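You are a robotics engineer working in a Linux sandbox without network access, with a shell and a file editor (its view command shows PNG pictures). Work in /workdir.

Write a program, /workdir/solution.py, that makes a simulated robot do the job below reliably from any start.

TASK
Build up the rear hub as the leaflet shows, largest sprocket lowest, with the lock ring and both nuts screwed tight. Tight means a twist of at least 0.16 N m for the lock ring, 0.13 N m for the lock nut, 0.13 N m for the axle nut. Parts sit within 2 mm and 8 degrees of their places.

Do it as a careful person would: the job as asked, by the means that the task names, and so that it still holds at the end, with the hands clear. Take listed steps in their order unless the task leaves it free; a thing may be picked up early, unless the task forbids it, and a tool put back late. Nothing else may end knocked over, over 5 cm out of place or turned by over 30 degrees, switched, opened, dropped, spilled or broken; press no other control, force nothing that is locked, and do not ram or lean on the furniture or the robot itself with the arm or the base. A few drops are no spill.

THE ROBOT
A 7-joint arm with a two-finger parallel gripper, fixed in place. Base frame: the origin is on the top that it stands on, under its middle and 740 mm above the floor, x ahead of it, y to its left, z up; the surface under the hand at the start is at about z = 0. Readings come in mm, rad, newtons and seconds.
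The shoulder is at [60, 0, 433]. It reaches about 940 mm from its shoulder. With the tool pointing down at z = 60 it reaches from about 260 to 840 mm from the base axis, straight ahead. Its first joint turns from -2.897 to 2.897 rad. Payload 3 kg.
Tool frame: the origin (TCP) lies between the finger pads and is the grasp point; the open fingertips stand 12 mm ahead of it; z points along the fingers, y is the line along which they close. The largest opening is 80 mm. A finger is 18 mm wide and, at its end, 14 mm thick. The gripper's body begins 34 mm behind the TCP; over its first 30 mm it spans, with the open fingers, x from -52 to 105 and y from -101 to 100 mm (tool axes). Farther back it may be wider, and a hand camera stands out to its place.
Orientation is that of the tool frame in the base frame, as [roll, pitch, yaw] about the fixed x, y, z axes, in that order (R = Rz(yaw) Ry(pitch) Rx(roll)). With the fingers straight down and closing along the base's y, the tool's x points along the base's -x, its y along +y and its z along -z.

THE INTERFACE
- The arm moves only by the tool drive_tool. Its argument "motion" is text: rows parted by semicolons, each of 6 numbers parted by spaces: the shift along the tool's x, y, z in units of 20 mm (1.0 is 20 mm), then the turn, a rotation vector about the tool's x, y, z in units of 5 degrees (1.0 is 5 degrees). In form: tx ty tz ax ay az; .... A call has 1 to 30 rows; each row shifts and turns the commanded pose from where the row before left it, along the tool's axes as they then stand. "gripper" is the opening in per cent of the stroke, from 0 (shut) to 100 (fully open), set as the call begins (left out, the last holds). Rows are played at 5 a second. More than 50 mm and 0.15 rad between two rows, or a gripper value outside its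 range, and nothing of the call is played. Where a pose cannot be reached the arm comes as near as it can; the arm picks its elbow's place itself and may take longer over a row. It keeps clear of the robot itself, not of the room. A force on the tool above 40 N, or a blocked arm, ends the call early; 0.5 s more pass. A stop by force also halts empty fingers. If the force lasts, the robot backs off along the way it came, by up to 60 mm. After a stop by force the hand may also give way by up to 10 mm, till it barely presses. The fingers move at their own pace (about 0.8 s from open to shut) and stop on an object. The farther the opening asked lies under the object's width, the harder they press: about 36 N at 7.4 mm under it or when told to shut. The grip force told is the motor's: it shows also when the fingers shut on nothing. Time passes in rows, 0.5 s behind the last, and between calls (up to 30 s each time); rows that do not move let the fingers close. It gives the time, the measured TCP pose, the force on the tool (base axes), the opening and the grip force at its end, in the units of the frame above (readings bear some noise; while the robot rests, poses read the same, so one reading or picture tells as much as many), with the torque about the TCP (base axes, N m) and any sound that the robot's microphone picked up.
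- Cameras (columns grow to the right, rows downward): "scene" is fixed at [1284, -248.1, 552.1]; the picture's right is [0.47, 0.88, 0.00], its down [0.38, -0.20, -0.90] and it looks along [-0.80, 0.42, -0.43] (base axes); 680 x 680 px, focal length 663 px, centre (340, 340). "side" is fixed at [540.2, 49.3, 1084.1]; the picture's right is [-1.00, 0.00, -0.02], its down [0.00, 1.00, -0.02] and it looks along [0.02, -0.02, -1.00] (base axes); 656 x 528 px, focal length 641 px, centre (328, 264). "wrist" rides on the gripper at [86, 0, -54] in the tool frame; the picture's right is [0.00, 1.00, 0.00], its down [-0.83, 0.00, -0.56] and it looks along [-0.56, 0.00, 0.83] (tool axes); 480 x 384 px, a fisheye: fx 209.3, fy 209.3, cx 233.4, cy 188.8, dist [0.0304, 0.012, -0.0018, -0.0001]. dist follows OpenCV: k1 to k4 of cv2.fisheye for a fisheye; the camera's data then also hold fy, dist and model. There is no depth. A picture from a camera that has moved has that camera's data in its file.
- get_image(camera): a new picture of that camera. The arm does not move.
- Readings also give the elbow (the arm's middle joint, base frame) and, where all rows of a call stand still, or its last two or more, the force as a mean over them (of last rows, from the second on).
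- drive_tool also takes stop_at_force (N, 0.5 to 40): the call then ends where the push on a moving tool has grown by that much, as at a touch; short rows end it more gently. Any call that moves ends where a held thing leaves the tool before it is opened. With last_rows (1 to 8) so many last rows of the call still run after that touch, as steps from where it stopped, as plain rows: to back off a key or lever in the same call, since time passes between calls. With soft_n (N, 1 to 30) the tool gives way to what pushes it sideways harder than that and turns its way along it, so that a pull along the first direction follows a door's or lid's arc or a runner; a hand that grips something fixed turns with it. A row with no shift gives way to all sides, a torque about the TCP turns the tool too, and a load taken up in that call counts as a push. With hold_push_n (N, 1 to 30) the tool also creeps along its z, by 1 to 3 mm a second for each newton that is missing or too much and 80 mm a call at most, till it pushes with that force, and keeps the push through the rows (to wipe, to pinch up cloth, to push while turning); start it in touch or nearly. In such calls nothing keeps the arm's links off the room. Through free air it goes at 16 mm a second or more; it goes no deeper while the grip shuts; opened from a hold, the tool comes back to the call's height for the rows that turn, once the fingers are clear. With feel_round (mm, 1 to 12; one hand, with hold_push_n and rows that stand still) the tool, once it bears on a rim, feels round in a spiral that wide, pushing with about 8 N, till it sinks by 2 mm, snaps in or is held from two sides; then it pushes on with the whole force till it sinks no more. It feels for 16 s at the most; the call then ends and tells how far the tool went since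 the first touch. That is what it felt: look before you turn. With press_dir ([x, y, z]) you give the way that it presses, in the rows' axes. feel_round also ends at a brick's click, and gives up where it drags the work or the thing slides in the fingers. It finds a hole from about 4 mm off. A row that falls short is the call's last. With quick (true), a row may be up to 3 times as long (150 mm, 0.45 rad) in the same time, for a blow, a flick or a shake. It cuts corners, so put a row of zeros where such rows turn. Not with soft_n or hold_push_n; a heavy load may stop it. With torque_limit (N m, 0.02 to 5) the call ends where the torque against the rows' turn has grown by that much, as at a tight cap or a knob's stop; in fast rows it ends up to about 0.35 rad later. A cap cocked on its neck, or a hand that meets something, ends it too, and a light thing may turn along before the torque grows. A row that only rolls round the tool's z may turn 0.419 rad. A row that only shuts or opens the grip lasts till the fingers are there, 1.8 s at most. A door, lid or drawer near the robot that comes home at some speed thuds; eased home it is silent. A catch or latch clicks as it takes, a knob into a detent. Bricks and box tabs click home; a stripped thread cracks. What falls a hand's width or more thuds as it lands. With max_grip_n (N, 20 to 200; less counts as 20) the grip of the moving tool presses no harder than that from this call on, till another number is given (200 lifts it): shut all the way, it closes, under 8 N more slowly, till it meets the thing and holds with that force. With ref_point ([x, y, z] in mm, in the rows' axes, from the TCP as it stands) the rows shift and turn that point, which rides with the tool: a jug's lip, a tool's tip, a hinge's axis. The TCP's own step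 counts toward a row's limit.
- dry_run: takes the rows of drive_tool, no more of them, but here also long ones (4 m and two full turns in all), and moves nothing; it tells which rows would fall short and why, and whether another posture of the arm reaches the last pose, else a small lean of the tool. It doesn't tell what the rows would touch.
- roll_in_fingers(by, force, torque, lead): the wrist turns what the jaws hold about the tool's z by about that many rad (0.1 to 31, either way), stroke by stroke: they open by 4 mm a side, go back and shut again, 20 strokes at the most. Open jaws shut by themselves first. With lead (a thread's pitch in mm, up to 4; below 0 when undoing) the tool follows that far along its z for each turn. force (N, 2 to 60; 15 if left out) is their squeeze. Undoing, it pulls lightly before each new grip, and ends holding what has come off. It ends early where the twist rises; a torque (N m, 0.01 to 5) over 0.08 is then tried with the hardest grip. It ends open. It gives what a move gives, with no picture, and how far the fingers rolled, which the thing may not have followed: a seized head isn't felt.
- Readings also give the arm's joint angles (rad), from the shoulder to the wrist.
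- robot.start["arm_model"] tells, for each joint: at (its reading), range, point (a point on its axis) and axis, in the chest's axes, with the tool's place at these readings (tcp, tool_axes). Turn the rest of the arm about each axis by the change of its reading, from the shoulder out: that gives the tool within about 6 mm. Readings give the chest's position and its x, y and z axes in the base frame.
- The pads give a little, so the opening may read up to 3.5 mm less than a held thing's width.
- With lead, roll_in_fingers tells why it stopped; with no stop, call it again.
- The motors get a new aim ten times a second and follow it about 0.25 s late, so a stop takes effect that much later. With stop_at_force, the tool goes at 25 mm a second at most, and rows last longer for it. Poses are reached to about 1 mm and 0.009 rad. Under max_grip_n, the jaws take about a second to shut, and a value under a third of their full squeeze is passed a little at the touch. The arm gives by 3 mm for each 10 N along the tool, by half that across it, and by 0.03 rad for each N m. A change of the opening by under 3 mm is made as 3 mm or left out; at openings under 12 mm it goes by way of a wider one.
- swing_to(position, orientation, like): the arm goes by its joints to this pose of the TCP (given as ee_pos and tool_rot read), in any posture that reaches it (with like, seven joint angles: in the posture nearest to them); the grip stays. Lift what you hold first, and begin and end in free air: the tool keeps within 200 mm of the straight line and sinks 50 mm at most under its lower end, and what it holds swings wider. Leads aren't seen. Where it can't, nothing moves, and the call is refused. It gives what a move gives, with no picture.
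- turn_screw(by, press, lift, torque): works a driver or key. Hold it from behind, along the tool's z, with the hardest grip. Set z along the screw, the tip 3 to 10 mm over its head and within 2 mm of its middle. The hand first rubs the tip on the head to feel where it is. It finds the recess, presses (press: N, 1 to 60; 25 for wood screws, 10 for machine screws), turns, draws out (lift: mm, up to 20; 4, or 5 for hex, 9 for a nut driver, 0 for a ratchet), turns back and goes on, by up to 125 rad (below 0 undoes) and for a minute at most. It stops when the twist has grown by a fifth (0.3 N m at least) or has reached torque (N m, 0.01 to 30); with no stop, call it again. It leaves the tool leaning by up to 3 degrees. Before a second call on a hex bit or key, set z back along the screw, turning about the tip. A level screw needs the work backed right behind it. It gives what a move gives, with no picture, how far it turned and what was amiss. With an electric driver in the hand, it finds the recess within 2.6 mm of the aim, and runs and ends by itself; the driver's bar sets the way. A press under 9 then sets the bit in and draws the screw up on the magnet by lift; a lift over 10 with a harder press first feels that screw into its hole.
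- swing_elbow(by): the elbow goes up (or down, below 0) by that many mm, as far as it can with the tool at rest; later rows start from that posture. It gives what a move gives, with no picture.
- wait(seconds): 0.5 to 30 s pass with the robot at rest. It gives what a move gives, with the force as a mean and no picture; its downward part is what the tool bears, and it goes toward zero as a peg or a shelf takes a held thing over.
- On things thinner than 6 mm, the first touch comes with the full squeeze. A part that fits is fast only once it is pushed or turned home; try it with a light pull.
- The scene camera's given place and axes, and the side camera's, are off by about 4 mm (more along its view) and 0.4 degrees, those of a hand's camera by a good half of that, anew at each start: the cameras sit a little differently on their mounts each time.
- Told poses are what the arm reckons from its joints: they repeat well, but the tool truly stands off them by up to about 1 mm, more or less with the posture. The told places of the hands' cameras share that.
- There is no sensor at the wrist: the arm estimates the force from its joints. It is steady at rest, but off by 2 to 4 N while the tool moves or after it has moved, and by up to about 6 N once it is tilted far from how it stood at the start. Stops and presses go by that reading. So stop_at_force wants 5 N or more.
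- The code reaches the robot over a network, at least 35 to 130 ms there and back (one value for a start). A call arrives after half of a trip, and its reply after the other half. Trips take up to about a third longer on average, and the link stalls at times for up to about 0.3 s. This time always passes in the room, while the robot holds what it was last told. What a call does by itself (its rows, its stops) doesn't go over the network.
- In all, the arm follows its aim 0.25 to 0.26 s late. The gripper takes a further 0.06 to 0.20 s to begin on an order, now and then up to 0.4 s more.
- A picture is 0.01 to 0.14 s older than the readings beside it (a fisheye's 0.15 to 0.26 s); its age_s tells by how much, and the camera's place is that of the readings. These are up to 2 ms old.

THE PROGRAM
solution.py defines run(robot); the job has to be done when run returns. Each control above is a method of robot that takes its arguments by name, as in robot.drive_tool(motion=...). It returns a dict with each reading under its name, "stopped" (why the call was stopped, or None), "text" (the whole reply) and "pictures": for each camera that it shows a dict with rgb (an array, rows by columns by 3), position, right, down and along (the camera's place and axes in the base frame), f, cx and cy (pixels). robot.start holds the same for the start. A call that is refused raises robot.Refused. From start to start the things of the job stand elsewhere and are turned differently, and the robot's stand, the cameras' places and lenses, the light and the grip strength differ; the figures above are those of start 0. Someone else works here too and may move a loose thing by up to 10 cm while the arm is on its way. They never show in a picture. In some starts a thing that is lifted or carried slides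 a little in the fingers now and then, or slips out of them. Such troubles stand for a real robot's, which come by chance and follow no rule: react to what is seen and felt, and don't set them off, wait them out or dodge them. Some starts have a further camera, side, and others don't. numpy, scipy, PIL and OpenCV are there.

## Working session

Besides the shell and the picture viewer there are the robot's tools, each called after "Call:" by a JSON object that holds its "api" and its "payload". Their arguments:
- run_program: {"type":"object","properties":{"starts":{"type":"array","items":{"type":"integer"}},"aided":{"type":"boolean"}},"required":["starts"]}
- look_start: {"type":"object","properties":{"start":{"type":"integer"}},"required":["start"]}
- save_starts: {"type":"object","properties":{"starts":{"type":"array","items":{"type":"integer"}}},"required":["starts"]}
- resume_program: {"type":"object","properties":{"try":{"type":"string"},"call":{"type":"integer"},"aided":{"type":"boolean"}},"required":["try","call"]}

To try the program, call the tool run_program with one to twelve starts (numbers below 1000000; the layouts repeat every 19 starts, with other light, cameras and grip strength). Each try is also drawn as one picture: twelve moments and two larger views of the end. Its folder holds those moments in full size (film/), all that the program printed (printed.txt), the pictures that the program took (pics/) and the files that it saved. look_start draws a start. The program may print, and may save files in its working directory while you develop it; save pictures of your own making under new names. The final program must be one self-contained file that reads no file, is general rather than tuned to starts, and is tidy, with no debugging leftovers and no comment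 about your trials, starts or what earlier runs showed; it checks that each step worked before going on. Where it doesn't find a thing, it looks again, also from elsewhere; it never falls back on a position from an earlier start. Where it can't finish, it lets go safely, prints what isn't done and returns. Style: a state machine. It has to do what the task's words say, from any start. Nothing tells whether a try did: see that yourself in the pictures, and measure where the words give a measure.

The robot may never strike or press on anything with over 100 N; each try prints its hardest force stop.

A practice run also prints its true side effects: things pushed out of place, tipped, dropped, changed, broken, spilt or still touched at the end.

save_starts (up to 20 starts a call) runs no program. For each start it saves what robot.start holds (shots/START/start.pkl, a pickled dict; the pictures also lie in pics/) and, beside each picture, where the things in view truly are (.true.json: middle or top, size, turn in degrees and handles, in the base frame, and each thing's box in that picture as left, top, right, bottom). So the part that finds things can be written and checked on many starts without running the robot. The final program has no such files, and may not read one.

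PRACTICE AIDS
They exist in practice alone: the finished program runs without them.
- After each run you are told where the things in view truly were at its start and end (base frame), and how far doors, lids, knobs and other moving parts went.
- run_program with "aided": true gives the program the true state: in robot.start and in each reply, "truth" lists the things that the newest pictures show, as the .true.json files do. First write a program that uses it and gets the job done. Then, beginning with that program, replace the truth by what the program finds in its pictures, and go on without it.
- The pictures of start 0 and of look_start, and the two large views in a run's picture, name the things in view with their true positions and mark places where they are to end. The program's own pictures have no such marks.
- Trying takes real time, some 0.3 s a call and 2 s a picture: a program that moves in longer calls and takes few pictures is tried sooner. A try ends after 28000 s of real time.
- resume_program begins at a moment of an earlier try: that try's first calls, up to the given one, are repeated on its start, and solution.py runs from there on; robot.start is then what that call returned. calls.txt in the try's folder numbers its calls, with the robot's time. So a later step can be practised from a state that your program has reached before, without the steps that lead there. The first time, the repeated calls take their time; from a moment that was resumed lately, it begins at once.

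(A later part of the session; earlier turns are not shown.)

```bash
cd /workdir && cat src/50_grips.py src/25_parts.py dev/e.py dev/base.py dev/d.py dev/ed.py
```

```text
# ---------------------------------------------------------------- grips, as poses of the tool in a part's frame

def face_grip(part, around, flip):
    """The pads pinch a plate's two faces near its rim."""
    out, depth = heading(around), np.clip(part.radius - 30, 14, 18)
    return pose(out * (part.radius - depth + 12), np.column_stack([np.cross(out, flip * EZ), flip * EZ, -out]))


def rim_grip(around, lean, reach):
    """The pads close across a diameter; the hand leans from the axis towards `around`, camera uppermost,
    and the fingertips reach this far under the part's origin."""
    out, s, c = heading(around), np.sin(np.radians(lean)), np.cos(np.radians(lean))
    R = axes(-c * EZ - s * out, s * EZ - c * out)
    slant = max(abs(s), 1e-6)
    wide, long = min(18, reach / slant), min(17, reach / c)
    x = (wide + (reach - long * c) / slant) / 2 - 9
    z = 12 - (long + (reach - wide * slant) / c) / 2
    return pose(-R @ (x * np.sign(s), 0, z), R)


def edge_grip(part, towards, side, lean, reach):
    """One pad stands in a thin part's bore and the other on its rim."""
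    return pose(heading(towards) * (part.radius + 15.3) / 2) @ rim_grip(towards + side, lean, reach)


def diameter_grip(part, towards, side, lean, reach):
    return rim_grip(towards + side, lean, reach)


def valleys(part):
    """The directions in which a pad lies firmly on a thin part's rim."""
    return (np.arange(part.teeth or 24) + 0.5) * 360 / (part.teeth or 24)


def bearing(v):
    return float(np.degrees(np.arctan2(v[1], v[0])))


def load_balls(part, held):
    """Balls in the tool frame that fill a held part."""
    size = max(part.below, part.above) + 3
    points = np.vstack([circle(r, 0, int(r) + 4) for r in np.arange(part.radius - 2, 4, -14)])
    return np.c_[apply(held, points), np.full(len(points), size)]


def upright_grips(part):
    """The fingers point down a small part's axis, on a nut's flats."""
    return [pose((0, 0, 12 - part.reach), turn(EZ, yaw) @ DOWN) for yaw in range(0, 360, 60 if part.kind == 'nut' else 15)]


def slanted_grips(part):
    """Grips across a small part as it lies, with the hand leaning this way and that."""
    R = part.pose[:3, :3]
    arounds = np.arange(0, 360, 10 if part.kind == 'nut' else 20)
    if abs(R[2, 2]) < 0.995:
        level = bearing(R[2, :2]) + np.array([90, 270])
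        arounds = np.r_[level, arounds[np.abs(heading(arounds) @ R[2]) < 0.15]]
    grips = []
    for y, lean, aside in itertools.product(heading(arounds), range(-48, 49, 8), (0, -3.5, 3.5, -7, 7)):
        z = turn(y, lean) @ unit(np.cross(y, np.cross(y, R[2])))
        frame = np.column_stack([np.cross(y, z), y, z])
        grips.append(pose(frame @ (aside, 0, -12), frame))
    return grips


def off_flats(part, grip):
    """How far a nut is gripped from across its flats (0) towards across its corners (1)."""
    return abs(bearing(grip[:3, 1]) % 60 - 30) / 30 if part.kind == 'nut' else 0.0


def pad_overlap(part, grip):
    """How many millimetres of a small part's side lie between the pads."""
    half = min(part.below, part.above)
    x, _, z = apply(inverse(grip), np.linspace(-half, half, 21)[:, None] * EZ).T
    return 2 * half * np.mean((np.abs(x) < 7.5) & (z < 11) & (z > -4))


def standing_pose(part, grip, balls):
    """(cost, tool pose) that sets a gripped part on its base, over the origin of a flat top.
    A part that has to be turned over may be let go on its edge, to topple the rest of the way."""
    out, two_faced = [], part.below == part.above
    flips = [np.eye(3)] + [turn(grip[:3, 1], 180)] * two_faced
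    for flip, tip in itertools.product(flips, range(-30, 31, 10) if two_faced else range(-80, 81, 10)):
        P = pose(R=turn(grip[:3, 1], tip) @ flip)
        hand = (apply(P @ grip, balls[:, :3])[:, 2] - balls[:, 3]).min()
        low = apply(P, part.shape.sharp[::3, 0])[:, 2].min()
        height = max(0.3 - low, 1.0 - hand)
        lean = angle_between((P @ grip)[:3, 2], -EZ)
        out.append(((height + low) / 3 + abs(tip) / 25 + max(0, lean - 70) / 3, shifted(P @ grip, height * EZ)))
    return min(out, key=lambda option: option[0])


# ---------------------------------------------------------------- the kit

BOARD_TOP, RIM, COLLAR, TIP = 8.8, 160.4, 168.5, 210.2
SPLINE, THREAD_PITCH, TABLE_EDGE = 40.0, 1.0, -230
STANDING = turn(EX, 90) @ turn(EZ, 5)
SMALL_SPOTS, SPACER_SPOTS = {'gold': 20, 'black': 14, 'grey': 9}, {'red': 20}


def rectangle(x, y):
    return [(-x, -y), (x, -y), (x, y), (-x, y)]


def repeated(count, angles, radii):
    """An outline made of the same few polar points, count times round."""
    around = (np.arange(count)[:, None] * 360.0 / count + angles).ravel()
    return heading(around) * np.tile(radii, count)[:, None]


def ring_shape(bore, *outside):
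    """A turned ring: its bore and the (radius, height) points of its outside, from the bottom up."""
    low, high = outside[0][1], outside[-1][1]
    solids = [tube(min(a[0], b[0]), a[1], b[1], bore) for a, b in zip(outside, outside[1:]) if b[1] > a[1]]
    middle = (bore, (low + high) / 2)
    return Shape(*solids).lathe(middle, (bore, low), *outside, (bore, high), middle)


def nut_shape(height):
    shape = Shape(tube(8.5, -height / 2, height / 2, 5.2))
    return shape.prism(circle(9.85, 0, 6), -height / 2, height / 2, True).prism(circle(5.3)[::-1], -height / 2, height / 2)


def sprocket_shape(teeth):
    pitch = 6.35 / np.sin(np.pi / teeth)
    phase = np.array([-0.4, -0.3, -0.2, -0.12, -0.04, 0.04, 0.12, 0.2, 0.3, 0.4, 0.5])
    rise = np.interp(np.abs(phase), [0.04, 0.12, 0.2, 0.3, 0.4, 0.5], [2.0, 0.9, -0.9, -2.8, -3.7, -3.9])
    shape = Shape().prism(repeated(teeth, phase * 360 / teeth, pitch + rise), -0.9, 0.9)
    shape.prism(repeated(9, [9, 9, 20, 31, 31, 40], [16.4, 17.6, 17.6, 17.6, 16.4, 16.4])[::-1], -0.9, 0.9)
    if teeth > 18:
        shape.holes(9, pitch - 13.9, 4.8, -0.9, 0.9, 20)
    elif teeth == 18:
        shape.holes(9, 25.1, 2.7, -0.9, 0.9, 20)
    return shape, pitch + 1.6


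def hub_shape():
    shape = Shape(box((-55, -42, 9), (55, 42, 36)), box((-25.5, -15, 36), (25.5, 15, 52)), tube(13, 52, 120),
                  tube(28.5, 68.5, 71), tube(28.5, 119, 121), tube(22, 121, 126.5), tube(16.2, 126, RIM, 15.1),
                  tube(15.1, 126, 152), tube(8.4, 152, COLLAR), tube(4.7, COLLAR, TIP))
    shape.prism(rectangle(54.6, 41.5), 9.5, 35.7, True).prism(rectangle(25.5, 15), 37, 52, True)
    shape.lathe((0, 70.4), (28.4, 70.4), (28.4, 70.6), (0, 70.6)).holes(18, 25, 1.1, 70.9, 71)
    shape.lathe((0, 120.3), (28.4, 120.3), (28.4, 120.5), (0, 120.5)).holes(18, 25, 1.1, 120.7, 120.8)
    shape.lathe((16.1, RIM - 1), (16.1, RIM), (15.1, RIM), (15.1, 155)).lathe((17.1, 130), (17.1, 158))
    shape.lathe((8.4, 153), (8.4, COLLAR), (0, COLLAR)).lathe((4.6, COLLAR + 1), (4.6, TIP - 2))
    return shape.lathe((4.0, TIP - 1), (4.0, TIP - 0.3), (0, TIP - 0.3))


class Part:
    """One part of the kit: its seat is the height of its origin on the finished hub."""

    def __init__(self, name, kind, shape, radius, seat, home=None, below=0.9, above=None, **facts):
        self.name, self.kind, self.shape, self.radius, self.seat, self.home = name, kind, shape, radius, seat, home
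        self.below, self.above = below, below if above is None else above
        self.solids = shape.solids or [tube(radius, -self.below, self.above, 16.4)]
        self.teeth, self.look, self.twist, self.reach, self.soft = map(facts.get, ('teeth', 'look', 'twist', 'reach', 'soft'))
        self.disc, self.small = kind in ('plate', 'cog'), kind in ('ring', 'nut')
        self.spins = np.arange(-3, 4) * 180 / self.teeth if self.teeth else (-10, 0, 10) if self.disc else (0,)
        self.pose, self.phase, self.tight = None, 0.0, False
        self.trust, self.shade = 0.0, 0.0


def kit():
    """The parts in the leaflet's order; home is the pose of a part's holder on the board."""
    guard = Shape().prism(circle(62, 0, 120), -1, 1).prism(circle(17.6, 0, 60)[::-1], -1, 1).holes(12, 44, 5.4, -1, 1)
    parts = [Part('spoke guard', 'plate', guard, 62, 128.0, pose((-175, 95, 71), STANDING), 1.0)]
    slots = ((28, -205, 45), (24, -140, -2), (21, -225, -42), (18, -130, -78), (16, -225, -110), (14, -130, -145), (12, -215, -160))
    for i, (teeth, x, y) in enumerate(slots):
        shape, radius = sprocket_shape(teeth)
        parts.append(Part('%d tooth sprocket' % teeth, 'plate' if radius > 39 else 'cog', shape, radius, 129.9 + 4.95 * i,
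                          pose((x, y, 9 + radius), STANDING), teeth=teeth))
        if i < 6:
            parts.append(Part('spacer %d' % (i + 1), 'spacer', ring_shape(17.7, (20.4, -1.5), (20.4, 1.5)), 20.5,
                              132.4 + 4.95 * i, pose((110 + 75 * (i % 3), 78 - 75 * (i // 3), 26.5)), 1.5, look='red'))
    lock_ring = ring_shape(11.6, (14.7, -8.5), (14.7, -3.1), (19.8, -3.1), (19.8, 3.1))
    seal = ring_shape(5.3, (13.9, -2.4), (13.9, 2.4), (9.9, 5.3))
    return parts + [
        Part('lock ring', 'ring', lock_ring, 19.8, 164.2, None, 8.5, 3.1, look='gold', twist=0.16, reach=1.5),
        Part('dust seal', 'ring', seal, 13.9, 170.9, None, 2.4, 5.3, look='black', reach=0.5, soft=True),
        Part('axle sleeve', 'ring', ring_shape(5.5, (8.35, -5.5), (8.35, 5.5)), 8.35, 182.0, None, 5.5, look='grey', reach=2.5),
        Part('lock nut', 'nut', nut_shape(8), 8.5, 191.4, None, 4.0, look='grey', twist=0.13, reach=2.0),
        Part('washer', 'ring', ring_shape(5.4, (10.9, -1), (10.9, 1)), 10.9, 196.5, pose((185, -140, 19.5)), 1.0, look='grey', reach=3.0),
        Part('axle nut', 'nut', nut_shape(8), 8.5, 201.5, None, 4.0, look='grey', twist=0.13, reach=2.0)]


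def leaflet_shape():
    return Shape().prism(np.add(rectangle(211, 149), (0, 154)), -0.1, 0.1)


def leaflet_pose(x):
    """The leaflet leans behind the board; x are its shifts, its turn and its lean from the middle of their ranges."""
    return pose((243 + x[0], 160 + x[1], 0), turn(EZ, 2 + x[2]) @ turn(EX, 59.5 + x[3]))


def ground(points):
    """The height of the board or the table under points of the board's frame."""
    return BOARD_TOP * (np.abs(points[..., :2] - (0, -30)) < (300, 150)).all(-1)


def holders(parts):
    """The posts and slotted blocks on the board, in its frame."""
    solids = []
    for part in parts:
        if part.home is not None:
            foot = pose(part.home[:3, 3] * (1, 1, 0))
            if part.kind == 'spacer':
                solids += [box((-8, -19, 0), (8, 19, 25)).placed(foot), tube(17, 20, 27).placed(foot)]
            elif part.kind == 'ring':
                solids.append(tube(7, 0, 18.5).placed(foot))
            else:
                half = max(26, 0.62 * part.radius)
                solids += [box((-half, y, 0), (half, y + 5.5, 25)).placed(foot) for y in (-7, 1.5)]
    return solids
exec(open('/workdir/dev/t31.py').read().split("\nif __name__")[0])
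import time, pickle, os
import numpy as np
from scipy.spatial.transform import Rotation as Rot
np.set_printoptions(precision=2, suppress=True, linewidth=200)

def rpy2R(r): return Rot.from_euler('xyz', r).as_matrix()
def R2rpy(R): return Rot.from_matrix(R).as_euler('xyz')
def unit(v):
    v=np.asarray(v,float); return v/np.linalg.norm(v)
def frame(z, x):
    z=unit(z); x=np.asarray(x,float); x=unit(x-z*(x@z)); return np.column_stack([x,np.cross(z,x),z])
def rot(v): return Rot.from_rotvec(v).as_matrix()
CAMP=np.array([86.,0,-54]); CAMR=np.column_stack([[0,1,0],unit([-.826,0,-.563]),unit([-.563,0,.826])])

class Arm:
    def __init__(s, robot):
        s.r=robot; s.take(robot.start); s.n=0; s.log=[]
    def take(s, d):
        s.d=d; s.p=np.array(d['ee_pos'],float); s.R=rpy2R(d['tool_rot']); s.q=np.array(d['joint angles']); return d
    def rows(s, p, R, step=40., astep=0.13, p0=None, R0=None, nmin=1):
        p0=s.p if p0 is None else p0; R0=s.R if R0 is None else R0
        rv=Rot.from_matrix(R0.T@R).as_rotvec(); dp=np.asarray(p,float)-p0
        n=max(nmin,int(np.ceil(max(np.linalg.norm(dp)/step,np.linalg.norm(rv)/astep))))
        out=[]
        for i in range(n):
            Ri=R0@rot(rv*i/n)
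            out.append(np.r_[Ri.T@dp/n/20, np.degrees(rv/n)/5])
        return out
    def play(s, rows, **k):
        for i in range(0,len(rows),30):
            t=time.time()
            d=s.take(s.r.drive_tool(motion='; '.join(' '.join('%.5f'%v for v in r) for r in rows[i:i+30]),**k))
            s.dt=time.time()-t
            if d['stopped']: break
        return d
    def go(s, p, R=None, step=40., astep=0.13, rest=0, **k):
        R=s.R if R is None else R
        d=s.play(s.rows(p,R,step,astep)+[np.zeros(6)]*rest,**k)
        print('go',np.array(p),'err',s.p-p,'%.4f'%np.linalg.norm(Rot.from_matrix(s.R.T@R).as_rotvec()),'F',d['force'],'op',d['opening'],d['finger_force'],'q',s.q,d['stopped'],'t',d['t'],'real %.1f'%s.dt)
        return d
    def snap(s, name, cam='wrist'):
        t=time.time()
        d=s.r.get_image(camera=cam)
        pic=dict(d['pictures'][cam]); pic['p']=s.p; pic['R']=s.R; pic['q']=s.q; pic['truth']=d.get('truth'); pic['opening']=s.d['opening']
        pickle.dump(pic,open('snap_%s.pkl'%name,'wb'))
        print('snap',name,'real %.1f'%(time.time()-t))
        return pic
def campose(c, target, up):
    """tool pose that puts the wrist camera at c, looking at target, picture-up near up"""
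    a=unit(np.array(target,float)-c); dn=-np.array(up,float); dn=unit(dn-a*(dn@a)); Rc=np.column_stack([np.cross(dn,a),dn,a])
    R=Rc@CAMR.T
    return np.array(c,float)-R@CAMP, R
import sys,os,glob,pickle,cv2,numpy as np
sys.path.insert(0,'/workdir/dev')
from mont import mont
np.set_printoptions(precision=2,suppress=True,linewidth=200)
for f in sorted(glob.glob('/workdir/src/*.py')): exec(compile(open(f).read(),f,'exec'))
def snap(run,name):
    d=pickle.load(open(f'/workdir/runs/{run}/snap_{name}.pkl','rb'))
    if 'position' in d:
        p=Picture(d); p.tool=d.get('T'); p.opening=d.get('opening'); p.truth=d.get('truth'); return p
    p=Picture.__new__(Picture); p.__dict__.update(d); return p
def rect(pic,T,w,h,res):
    u=(np.arange(int(w*res))+.5)/res-w/2; v=h/2-(np.arange(int(h*res))+.5)/res
    P=apply(T,np.stack(np.broadcast_arrays(u[None,:],v[:,None],0.),-1))
    uv=pic.project(P).astype(np.float32)
    return cv2.remap(pic.rgb,uv[...,0],uv[...,1],cv2.INTER_CUBIC)
def gam(x,g=.6): return (255*(x/255.)**g).astype(np.uint8)
def grid(im,w,h,res,st=10,o=(0,0)):
    im=im.copy()
    for y in np.arange(np.ceil((o[1]-h/2)/st)*st,o[1]+h/2,st):
        r=int((h/2-(y-o[1]))*res); im[r:r+1,::4]=(0,255,255); cv2.putText(im,'%g'%y,(0,r),0,.4,(255,255,0))
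    for x in np.arange(np.ceil((o[0]-w/2)/st)*st,o[0]+w/2,st):
        c=int((x-o[0]+w/2)*res); im[::4,c:c+1]=(0,255,255); cv2.putText(im,'%g'%x,(c,10),0,.4,(255,255,0))
    return im
def zoom(pic,P,half,k,pts=None,g=1):
    c=pic.project(P); M=np.array([[k,0,k*half-k*c[0]],[0,k,k*half-k*c[1]]],float)
    im=gam(cv2.warpAffine(pic.rgb,M,(int(2*half*k),)*2,flags=cv2.INTER_CUBIC),g)
    if pts is not None and len(pts):
        for u in np.round((pic.project(pts)-c+half)*k).astype(int).reshape(-1,2):
            if 0<=u[0]<im.shape[1] and 0<=u[1]<im.shape[0]: im[u[1],u[0]]=(0,255,0)
    return im
def show(ims,cols=4,scale=1,labels=None): mont(ims,'/workdir/v/m.png',cols,scale,labels)
if os.path.exists('/workdir/v/m.png'): os.remove('/workdir/v/m.png')
def overlay(fit,half=None,size=400,g=.7,which=None):
    out=[]
    for s in fit.sights if which is None else [fit.sights[i] for i in which]:
        pts,pix,n,o=s.samples(fit.x,1500)
        if not len(pix): out.append(np.zeros((size,size,3),np.uint8)); continue
        c=(pix.min(0)+pix.max(0))/2; h=half or (pix.max(0)-pix.min(0)).max()/2+6; k=size/2/h
        im=gam(cv2.warpAffine(s.picture.rgb,np.array([[k,0,k*h-k*c[0]],[0,k,k*h-k*c[1]]],float),(size,size),flags=cv2.INTER_CUBIC),g)
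        off,st=s.picture.edges_across(pix,n,3); near=(st*np.exp(-.5*(off/.7)**2)).max(1)
        for u,w in zip(np.round((pix-c+h)*k).astype(int),near):
            if 0<=u[0]<size and 0<=u[1]<size: im[u[1],u[0]]=(0,255,0) if w>.35 else (255,0,255)
        out.append(im)
    return out
def step6(x): return pose(x[:3],rotmat(np.radians(x[3:6])))
def scale(r,z=1,y=None): return np.diag([r,r if y is None else y,z,1.])
def rectangle(x,y): return [(-x,-y),(x,-y),(x,y),(-x,y)]
def pics14():
    x=pickle.load(open('/workdir/v/cal14.pkl','rb')); out={}
    for run in ('010_start14','004_start14'):
        for f in sorted(glob.glob(f'/workdir/runs/{run}/snap_*.pkl')):
            n=os.path.basename(f)[5:-4]; p=snap(run,n)
            if p.dist is None: continue
            p.T=p.T@step6(x[:6]); p.opening=p.opening or 80; out[n]=p
    return out,pose((520+x[6],75+x[7],0))
def fitview(run,nums,which=-1,half=None,size=400,g=.7,centre=None):
    """overlay of logged fits (same picture) """
    sets=[pickle.load(open(f'/workdir/runs/{run}/fit_{n:04d}.pkl','rb'))[which] for n in nums]
    pic=snap(run,sets[0][0]); pix=np.vstack([s[1][0] for s in sets]); n=np.vstack([s[1][1] for s in sets])
    p0=sets[0][1][0]
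    c=(p0.min(0)+p0.max(0))/2 if centre is None else np.array(centre,float); h=half or (p0.max(0)-p0.min(0)).max()/2+6; k=size/2/h
    im=gam(cv2.warpAffine(pic.rgb,np.array([[k,0,k*h-k*c[0]],[0,k,k*h-k*c[1]]],float),(size,size),flags=cv2.INTER_CUBIC),g)
    off,st=pic.edges_across(pix,n,3); near=(st*np.exp(-.5*(off/.7)**2)).max(1)
    for u,w in zip(np.round((pix-c+h)*k).astype(int),near):
        if 0<=u[0]<size and 0<=u[1]<size: cv2.circle(im,tuple(map(int,u)),size//500,(0,255,0) if w>.35 else (255,0,255),-1)
    return im
def sub(f,a,b):
    f='/workdir/'+f; s=open(f).read(); assert a in s,(f,a); open(f,'w').write(s.replace(a,b,1))
def cut(f,a,b,new):
    f='/workdir/'+f; s=open(f).read(); i=s.index(a); k=s.index(b,i); open(f,'w').write(s[:i]+new+s[k:])
```

```bash
cd /workdir && ls runs/033_start131 | head -20; ls runs/033_start131/pics | wc -l; cat dev/t31.py; cat dev/log.py; grep -n -E "set down|gripped|RESULT|TROUBLE|FOUND|either|  other|flat" runs/033_start131/log.txt | cut -c1-220 | head -70
```

```text
calls.txt
film
film.png
fit_0001.pkl
fit_0002.pkl
fit_0003.pkl
fit_0004.pkl
fit_0005.pkl
fit_0006.pkl
fit_0007.pkl
fit_0008.pkl
fit_0009.pkl
fit_0010.pkl
fit_0011.pkl
fit_0012.pkl
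fit_0013.pkl
fit_0014.pkl
fit_0015.pkl
fit_0016.pkl
fit_0017.pkl
262
exec(open('/workdir/dev/t14.py').read().split("if __name__")[0])
import re
def at_state(r,call):
    s=pickle.load(open(f'/workdir/runs/{r}/state_{call:04d}.pkl','rb'))
    class R: start=cam.start(int(r.split('start')[1])%19)
    j=Job(R); by={p.name:p for p in j.parts}; a=j.arm
    j.__dict__.update({k:s[k] for k in ('leaflet','width','setbacks','last','misfits') if k in s}); j.set_board(s['board']); j.hub=s['hub']; j.held=s['held']; j.part=by.get(s['part']); j.stack=[by[n] for n in s['stack']]
    for n,(T,ph) in s['parts'].items(): by[n].pose=T; by[n].phase=ph
    a.mount=s['mount']; a.aim=a.T=s['aim']; a.load=s['load']; a.level=s['level']; a.q=s.get('q',a.q); j.furnish(); return j
def pics_before(r,call,k=2):
    out=[]
    for l in open(f'/workdir/runs/{r}/log.txt'):
        m=re.search(r' c(\d+) +pic (\d+) wrist',l)
        if m and int(m.group(1))<=call: out.append(int(m.group(2)))
    return [snap(r,n) for n in out[-k:]]
if __name__=='__main__':
    ims=[]
    for r,c in (('018_start38',380),('018_start44',172),('018_start53',138),('018_start50',138)):
        j=at_state(r,c); P=j.part.pose
        if P is None: continue
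        print(r,j.part.name,P[:3,3],apply(inverse(j.board),P[:3,3]),'axis',P[:3,2],'dist',np.linalg.norm(P[:3,3]-j.arm.kin.shoulder),j.arm.kin.shoulder)
        ims+=[zoom(p,P[:3,3],60,2.5,None,.6) for p in pics_before(r,c)]
    show(ims,4)


# ================================================================ dev layer
import time,pickle,os,traceback
np.set_printoptions(precision=2, suppress=True, linewidth=220)
_log=open('log.txt','w') if os.getcwd()!='/workdir' else None
_J={'n':0,'job':None,'fits':0}
def _fmt(t):
    if isinstance(t,Fit): return 'x%s err%s score %.2f sup %.0f'%(t.x,t.error,t.score,t.support)
    if isinstance(t,(float,np.floating)): return '%.2f'%t
    return str(t)
def note(*things):
    j=_J['job']; extra=''
    for t in things:
        if isinstance(t,Fit) and t.sights:
            _J['fits']+=1; extra=' #%d'%_J['fits']
            pickle.dump([(getattr(s.picture,'n',None),s.samples(t.x,1200)[1:3]) for s in t.sights],open('fit_%04d.pkl'%_J['fits'],'wb'))
    print('%6.1f c%d'%(j.arm.reply['t'],_J.get('calls',0)),*[_fmt(t) for t in things],extra,file=_log,flush=True)
_look=Arm.look
def _logged_look(self,camera='wrist'):
    p=_look(self,camera); _J['n']+=1; p.n=_J['n']; j=_J['job']
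    d=dict(p.__dict__); d.update(truth=self.seen.get('truth'),q=self.q,hub=j.hub,board=j.board,held=j.held,part=j.part and j.part.name,stack=[(x.name,getattr(x,'phase',0)) for x in j.stack],poses={x.name:x.pose for x in j.parts})
    pickle.dump(d,open('snap_%d.pkl'%p.n,'wb'))
    msg=''
    if j.part is not None and j.hub is not None and self.seen.get('truth'):
        guess=(self.T@j.held) if j.held is not None else j.part.pose
        key='spacer' if j.part.kind=='spacer' else j.part.name.split()[-1]
        c=[t for t in self.seen['truth'] if t['name'].endswith(key) and abs(t['size'][0]-2*j.part.radius)<3]
        if c and guess is None: guess=j.hub@pose((0,0,j.part.seat))
        if c:
            t=min(c,key=lambda t:np.linalg.norm(t['centre']-guess[:3,3]))
            msg='TRUE-guess %s z %d yaw %.0f (guess %.1f) tilt %d'%(t['centre']-guess[:3,3],t['centre'][2],t['yaw'],bearing(guess[:3,0]),t['tilt'])
    if camera=='wrist':
        C=camera_pose(self.seen['pictures'][camera]); b=C[:3,3]-apply(self.T,(85.62,0,-54.45)); b0=_J.setdefault('b0',b)
        msg+=' db %s'%(b-b0)
    note('  pic',p.n,camera,msg); return p
Arm.look=_logged_look
_drive=Arm.drive
def _checked_drive(self,*poses,**k):
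    j=_J['job']
    if poses and j is not None and j.board is not None:
        way=[between(a,b,s) for a,b in zip((self.aim,)+poses,poses) for s in (0.33,0.66,1)]
        skip=('lost disc',)+((j.part.name,) if j.part else ())
        c=self.room.hand_clearance(way,hand_balls(self.opening),skip).min()
        if c<-3: note('CLASH',float(c),[n for n in self.room.things if n not in skip and self.room.things[n] and self.room.hand_clearance(way,hand_balls(self.opening),[m for m in self.room.things if m!=n]).min()<-3])
    return _drive(self,*poses,**k)
Arm.drive=_checked_drive
class _Counting:
    def __init__(s,r): s._r=r; s.start=r.start; s.Refused=r.Refused
    def __getattr__(s,n):
        f=getattr(s._r,n)
        def g(**k):
            try: d=f(**k)
            except s._r.Refused as e:
                note('REFUSED',n,str(e)[:400],'q',_J['job'].arm.q,'like',np.array(k.get('like',0))); raise
            _J['calls']=_J.get('calls',0)+1
            if n!='get_image':
                snd=[l for l in d['text'].split('\n') if 'sound' in l or 'hear' in l or 'microphone' in l]
                if d['stopped'] or snd or n in ('roll_in_fingers',): note('   ',n,(d['stopped'] or '')[:150],snd,d['text'].split('\n')[0][:300] if n=='roll_in_fingers' else '')
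            return d
        return g
def _wrap(name):
    f=getattr(Job,name)
    def g(self,*a,**k):
        if j_limit(self): raise RuntimeError('limit')
        note('==',name,self.part.name if self.part else '','real %.0f cpu %.0f'%(time.time()-_J['t0'],time.process_time()))
        pickle.dump(_state(self),open('state_%04d.pkl'%_J.get('calls',0),'wb'))
        return f(self,*a,**k)
    g.__name__=name; setattr(Job,name,g)
def _state(j):
    a=j.arm
    return dict(leaflet=j.leaflet,width=j.width,setbacks=j.setbacks,last=j.last,misfits=j.misfits,board=j.board,hub=j.hub,held=j.held,part=j.part and j.part.name,stack=[p.name for p in j.stack],parts={p.name:(p.pose,getattr(p,'phase',0)) for p in j.parts},mount=a.mount,q=a.q,aim=a.aim,load=a.load,level=a.level)
for _n in STATES_TO_LOG: _wrap(_n)
_finish=Job.finish
def _dev_finish(j):
    note('== finish',j.part.name if j.part else '','real %.0f'%(time.time()-_J['t0'])); _finish(j)
    try:
        if j.hub is not None:
            if len(j.stack)<len(j.parts): j.arm.view(apply(j.board,(-100,-60,0)),apply(j.board,[(-100,-100,380)]))
            else: top=apply(j.hub,(0,0,165)); j.arm.view(top,[top+150*heading(a)+60*EZ for a in (180,120,240,90,270)])
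    except Exception: pass
    j.arm.look('scene')
Job.finish=_dev_finish
def _go_on(j,state,until=None):
    "run the machine from this state; until(j) ends it"
    nxt=Job.next_part
    if until: Job.next_part=lambda s: None if until(s) else nxt(s)
    j.survey=state; j.run()
def run(robot):
    _J['t0']=time.time(); j=Job(_Counting(robot)); _J['job']=j
    try: j.run()
    except Exception:
        note(traceback.format_exc()); print(traceback.format_exc().split('\n')[-2])
        try: j.arm.look(); j.arm.look('scene')
        except Exception: pass
    print('stack',len(j.stack),'real %.0f'%(time.time()-_J['t0']))
def _restore(j,path):
    s=pickle.load(open(path,'rb')); by={p.name:p for p in j.parts}; a=j.arm
    if s['board'] is not None: j.set_board(s['board'])
    j.__dict__.update({k:s[k] for k in ('leaflet','width','setbacks','last','misfits') if k in s})
    j.hub=s['hub']; j.held=s['held']; j.part=by.get(s['part']); j.stack=[by[n] for n in s['stack']]
    for n,(T,ph) in s['parts'].items(): by[n].pose=T; by[n].phase=ph
    a.mount=s['mount']; a.aim=s['aim']; a.load=s['load']; a.level=s['level']
    j.furnish()
def _experiment(f,path=None):
    def run(robot):
        _J['t0']=time.time()
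        if path and 'arm_model' not in robot.start:
            st=pickle.load(open('/workdir/shots/%s/start.pkl'%(int(path.split('start')[1].split('/')[0])%19),'rb'))
            s=dict(st); s.update({k:v for k,v in robot.start.items() if k!='pictures'})
        else: s=robot.start
        c=_Counting(robot); c.start=s
        if 'wrist' not in s.get('pictures',{}): s['pictures']=pickle.load(open('/workdir/shots/0/start.pkl','rb'))['pictures']
        j=Job(c); _J['job']=j
        if path: _restore(j,path)
        try: f(j)
        except Exception:
            note(traceback.format_exc()); print(traceback.format_exc().split('\n')[-2])
    return run
def j_limit(j): return j.arm.reply['t']>_J.get('tmax',3600)
30:  52.4 c41 lock ring flat 0.13 x[ 2.78  2.79  0.78  0.   -0.    0.  ] err[0.14 0.14 0.2  0.01 0.01 0.01] score 0.16 sup 60 [186.89 -76.53  17.78]  #4
31:  52.4 c41    other 0.18 x[-0.    0.02 -0.05  0.04 -0.4   0.  ] err[0.14 0.14 0.17 0.62 0.64 0.01] score 0.18 sup 80 [184.1  -73.75  20.48] tilt 8.88  #5
32:  52.4 c41 either way (90, np.float64(0.99)) (100, np.float64(-0.99)) 
33:  52.4 c41 dust seal flat 0.63 x[ 0.01 -0.   -0.12  0.    0.    0.  ] err[0.08 0.08 0.11 0.01 0.01 0.01] score 0.63 sup 165 [184.59 -75.01  10.78]  #6
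34:  52.4 c41    other 0.63 x[ 0.   -0.   -0.01 -0.01 -0.14  0.  ] err[0.09 0.09 0.11 0.66 0.66 0.01] score 0.63 sup 166 [184.59 -75.    10.78] tilt 0.58  #7
35:  52.4 c41 axle sleeve flat 0.12 x[-0.27 -1.69 -0.9  -0.   -0.   -0.  ] err[0.18 0.18 0.21 0.01 0.01 0.01] score 0.24 sup 37 [185.31 -76.73  13.1 ]  #8
36:  52.4 c41    other 0.18 x[-0.11  0.06 -0.02 -0.15  0.08  0.  ] err[0.25 0.21 0.13 1.03 1.81 0.01] score 0.31 sup 56 [189.54 -76.43  14.68] tilt 48.03  #9
37:  52.4 c41 axle nut flat 0.10 x[-2.54 -0.45 -0.89 -0.    0.    9.22] err[0.23 0.16 0.24 0.01 0.01 2.54] score 0.21 sup 35 [188.8  -74.67  11.61]  #10
38:  52.4 c41    other 0.24 x[ 0.03  0.04 -0.02  0.17  0.36 -0.87] err[0.19 0.24 0.12 1.25 1.47 2.42] score 0.28 sup 60 [190.09 -76.9   16.09] tilt 47.16  #11
39:  52.4 c41 FOUND dust seal 0.63 
43:  68.5 c45 lock ring flat 0.21 x[ 1.62 -0.27  0.12  0.    0.    0.  ] err[0.1  0.11 0.15 0.01 0.01 0.01] score 0.21 sup 93 [ -26.32 -194.49   17.12]  #12
44:  68.5 c45    other 0.70 x[ 0.    0.   -0.    0.02  0.01  0.  ] err[0.09 0.07 0.07 0.26 0.25 0.01] score 0.70 sup 300 [ -26.05 -192.88   13.03] tilt 21.73  #13
45:  68.5 c45 either way (344, np.float64(0.93)) (220, np.float64(-0.93)) 
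46:  68.5 c45 dust seal flat 0.14 x[ 1.74 -3.76 -0.41 -0.   -0.    0.  ] err[0.17 0.14 0.18 0.01 0.01 0.01] score 0.17 sup 61 [ -25.39 -195.23   10.49]  #14
47:  68.5 c45    other 0.27 x[ 0.09  0.07 -0.11  0.33  0.34 -0.  ] err[0.2  0.15 0.2  1.04 0.88 0.01] score 0.27 sup 81 [ -21.63 -193.5     5.82] tilt 23.66  #15
48:  68.5 c45 either way (81, np.float64(0.91)) (65, np.float64(-0.91)) 
49:  68.5 c45 axle sleeve flat 0.11 x[ 2.21 -1.77  0.81 -0.    0.    0.  ] err[0.22 0.19 0.27 0.01 0.01 0.01] score 0.18 sup 41 [ -27.16 -197.59    6.01]  #16
50:  68.5 c45    other 0.14 x[-0.13  0.06  0.12 -0.04 -2.09 -0.  ] err[0.27 0.19 0.12 1.13 1.54 0.01] score 0.25 sup 50 [ -25.38 -195.38   13.26] tilt 39.46  #17
51:  68.5 c45 axle nut flat 0.13 x[ 2.8  -3.22  0.14  0.   -0.    6.75] err[0.22 0.16 0.24 0.01 0.01 2.49] score 0.20 sup 47 [ -26.71 -197.59    3.84]  #18
52:  68.5 c45    other 0.17 x[ 0.09  0.05 -0.08  0.88 -0.34 -0.58] err[0.21 0.17 0.22 1.44 1.14 2.09] score 0.25 sup 61 [ -24.64 -193.85    9.46] tilt 19.17  #19
53:  68.5 c45 FOUND lock ring 0.70 
57:  96.6 c55 lock ring flat 0.08 x[-2.65 -2.8   0.48  0.    0.   -0.  ] err[0.16 0.18 0.23 0.01 0.01 0.01] score 0.12 sup 48 [  34.2  -141.35   17.48]  #20
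58:  96.6 c55    other 0.12 x[ 0.    0.04  0.03 -0.02  0.1   0.  ] err[0.2  0.16 0.1  0.49 0.46 0.01] score 0.14 sup 60 [  41.   -141.11   28.61] tilt 82.29  #21
59:  96.6 c55 either way (77, np.float64(0.13)) (47, np.float64(-0.07)) 
60:  96.6 c55 dust seal flat 0.16 x[ 0.31  0.1   0.88 -0.    0.    0.  ] err[0.15 0.18 0.2  0.01 0.01 0.01] score 0.21 sup 55 [  36.97 -145.49   11.78]  #22
61:  96.6 c55    other 0.20 x[-0.09  0.04 -0.08  0.26  0.48  0.  ] err[0.16 0.16 0.15 0.76 0.72 0.01] score 0.26 sup 91 [  36.87 -145.17   14.22] tilt 13.10  #23
62:  96.6 c55 either way (92, np.float64(0.97)) (58, np.float64(-0.99)) 
63:  96.6 c55 axle sleeve flat 0.75 x[-0.33 -1.   -0.26  0.    0.   -0.  ] err[0.1  0.09 0.13 0.01 0.01 0.01] score 0.75 sup 120 [  36.   -143.67   13.74]  #24
64:  96.6 c55    other 0.76 x[ 0.02 -0.02 -0.02 -0.34 -0.43  0.  ] err[0.13 0.13 0.13 1.16 1.15 0.01] score 0.76 sup 122 [  36.05 -143.66   13.72] tilt 0.54  #25
65:  96.6 c55 axle nut flat 0.43 x[-0.13  0.08  2.28  0.   -0.   -5.91] err[0.1  0.1  0.13 0.01 0.01 1.64] score 0.43 sup 109 [  36.04 -143.58   14.78]  #26
66:  96.6 c55    other 0.45 x[-0.04  0.04 -0.02  0.4   0.28 -1.88] err[0.12 0.11 0.13 1.1  1.21 1.81] score 0.45 sup 109 [  36.07 -143.73   14.92] tilt 2.05  #27
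67:  96.6 c55 FOUND axle sleeve 0.75 
71: 117.4 c62 lock ring flat 0.11 x[ 2.91  0.49 -0.2  -0.    0.   -0.  ] err[0.12 0.2  0.18 0.01 0.01 0.01] score 0.15 sup 50 [153.17  -5.26  16.8 ]  #28
72: 117.4 c62    other 0.19 x[-0.03  0.01  0.01 -0.04  0.14  0.  ] err[0.13 0.17 0.16 0.69 0.45 0.01] score 0.19 sup 70 [152.68  -2.36  21.55] tilt 7.85  #29
73: 117.4 c62 either way (81, np.float64(0.99)) (77, np.float64(-0.99)) 
74: 117.4 c62 dust seal flat 0.24 x[-0.2   1.69 -0.3  -0.   -0.   -0.  ] err[0.13 0.13 0.17 0.01 0.01 0.01] score 0.26 sup 67 [154.12  -4.83  10.6 ]  #30
75: 117.4 c62    other 0.33 x[-0.02  0.1  -0.08  0.17 -0.17 -0.  ] err[0.14 0.17 0.15 0.74 0.8  0.01] score 0.33 sup 100 [152.43  -5.03  11.06] tilt 11.46  #31
76: 117.4 c62 either way (99, np.float64(0.98)) (41, np.float64(-0.97)) 
77: 117.4 c62 axle sleeve flat 0.26 x[ 1.6   0.15 -0.83 -0.    0.   -0.  ] err[0.15 0.14 0.2  0.01 0.01 0.01] score 0.34 sup 53 [153.83  -6.32  13.17]  #32
78: 117.4 c62    other 0.36 x[-0.09  0.17 -0.07  1.5   0.81 -0.  ] err[0.16 0.18 0.16 1.69 1.42 0.01] score 0.47 sup 71 [153.68  -4.72  11.24] tilt 1.77  #33
79: 117.4 c62 axle nut flat 0.73 x[ 0.76 -0.56 -0.45  0.    0.   10.59] err[0.1  0.1  0.13 0.01 0.01 1.44] score 0.73 sup 121 [153.73  -4.9   12.05]  #34
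80: 117.4 c62    other 0.74 x[ 0.01  0.03 -0.02  0.54  0.07 -0.56] err[0.11 0.11 0.13 1.22 1.1  1.42] score 0.74 sup 122 [153.77  -4.87  12.02] tilt 1.08  #35
81: 117.4 c62 FOUND axle nut 0.73 
86: 134.9 c66 lock ring flat 0.09 x[ 3.95  2.18 -0.07 -0.    0.    0.  ] err[0.15 0.24 0.19 0.01 0.01 0.01] score 0.13 sup 50 [ 248.4  -176.25   16.93]  #36
87: 134.9 c66    other 0.19 x[-0.23 -0.88  0.98  0.66  3.39 -0.  ] err[0.13 0.22 0.15 0.53 0.44 0.01] score 0.19 sup 83 [ 246.23 -172.29   20.52] tilt 5.51  #37
88: 134.9 c66 either way (96, np.float64(1.0)) (84, np.float64(-1.0)) 
89: 134.9 c66 dust seal flat 0.29 x[-0.32  0.43 -0.8  -0.    0.   -0.  ] err[0.13 0.18 0.15 0.01 0.01 0.01] score 0.29 sup 77 [ 244.43 -173.68   10.1 ]  #38
90: 134.9 c66    other 0.37 x[-0.2   0.23 -0.22 -0.15  0.65 -0.  ] err[0.15 0.21 0.15 0.74 0.74 0.01] score 0.37 sup 96 [ 243.52 -174.08   10.23] tilt 6.25  #39
91: 134.9 c66 either way (96, np.float64(0.99)) (46, np.float64(-0.99)) 
92: 134.9 c66 axle sleeve flat 0.36 x[-0.13 -0.49 -2.86 -0.    0.   -0.  ] err[0.12 0.15 0.14 0.01 0.01 0.01] score 0.49 sup 76 [ 243.05 -173.68   11.14]  #40
93: 134.9 c66    other 0.38 x[-1.41 -1.36 -0.03 -5.99  8.14 -0.  ] err[0.14 0.17 0.15 1.27 1.18 0.01] score 0.50 sup 79 [ 243.54 -173.81   10.8 ] tilt 2.89  #41
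94: 134.9 c66 axle nut flat 0.72 x[-0.17 -0.2  -0.62  0.    0.   11.13] err[0.1  0.11 0.12 0.01 0.01 1.53] score 0.72 sup 128 [ 243.74 -174.     11.88]  #42
95: 134.9 c66    other 0.73 x[ 0.03 -0.   -0.02 -0.27 -0.2   0.33] err[0.11 0.12 0.12 1.02 0.93 1.54] score 0.73 sup 127 [ 243.79 -173.96   11.84] tilt 0.91  #43
96: 134.9 c66 FOUND axle nut 0.72 
105: 168.7 c77 gripped 39.70 25.10 [-0.23 -0.03  5.44] 
108: 176.6 c81 set down False [0.21 0.03 0.43] 
111: 188.6 c91 lock ring flat 0.04 x[ 1.27  0.37 -0.32 -0.   -0.    0.  ] err[0.18 0.24 0.29 0.01 0.01 0.01] score 0.08 sup 32 [ 122.69 -140.38   16.68]  #45
112: 188.6 c91    other 0.11 x[ 0.11  0.15  0.14 -0.82  0.2  -0.  ] err[0.21 0.24 0.14 0.66 0.48 0.01] score 0.13 sup 56 [ 122.32 -139.1    30.47] tilt 83.58  #46
113: 188.6 c91 either way (60, np.float64(0.11)) (75, np.float64(-0.12)) 
114: 188.6 c91 TROUBLE the lock ring does not stand where it was put 
122: 202.3 c100 lock ring flat 0.03 x[ 3.9   0.31  0.44 -0.    0.    0.  ] err[0.21 0.21 0.27 0.01 0.01 0.01] score 0.07 sup 28 [ -51.7  -182.9    17.44]  #47
123: 202.3 c100    other 0.31 x[-0.05  0.31  0.    0.01 -0.03  0.  ] err[0.24 0.28 0.06 0.25 0.28 0.01] score 0.31 sup 127 [ -50.   -179.87   27.27] tilt 82.46  #48
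124: 202.3 c100 either way (141, np.float64(0.13)) (131, np.float64(-0.13)) 
125: 202.3 c100 dust seal flat 0.02 x[0.25 1.22 0.02 0.   0.   0.  ] err[0.23 0.26 0.31 0.01 0.01 0.01] score 0.07 sup 21 [ -50.78 -179.25   10.92]  #49
126: 202.3 c100    other 0.26 x[ 0.02 -0.04  0.    0.   -0.02 -0.  ] err[0.38 0.37 0.08 0.52 0.65 0.01] score 0.28 sup 65 [ -52.93 -180.02   20.76] tilt 82.47  #50
127: 202.3 c100 either way (65, np.float64(0.13)) (45, np.float64(-0.18)) 
128: 202.3 c100 axle sleeve flat 0.02 x[ 2.49  0.14  0.15 -0.   -0.    0.  ] err[0.22 0.31 0.33 0.01 0.01 0.01] score 0.08 sup 16 [ -55.29 -186.17   14.15]  #51
129: 202.3 c100    other 0.19 x[ 0.04 -0.19  0.01  0.03 -0.09  0.  ] err[0.42 0.37 0.1  1.   1.17 0.01] score 0.28 sup 47 [ -55.42 -183.68   17.2 ] tilt 82.50  #52
130: 202.3 c100 axle nut flat 0.03 x[ 4.67 -0.58  0.21 -0.   -0.    8.79] err[0.21 0.28 0.34 0.01 0.01 2.29] score 0.09 sup 20 [ -53.42 -186.96   12.71]  #53
131: 202.3 c100    other 0.17 x[ 0.01 -0.09  0.02 -0.32 -0.22 -1.11] err[0.44 0.42 0.11 1.23 0.99 3.73] score 0.27 sup 45 [ -54.47 -182.37   15.62] tilt 82.48  #54
```

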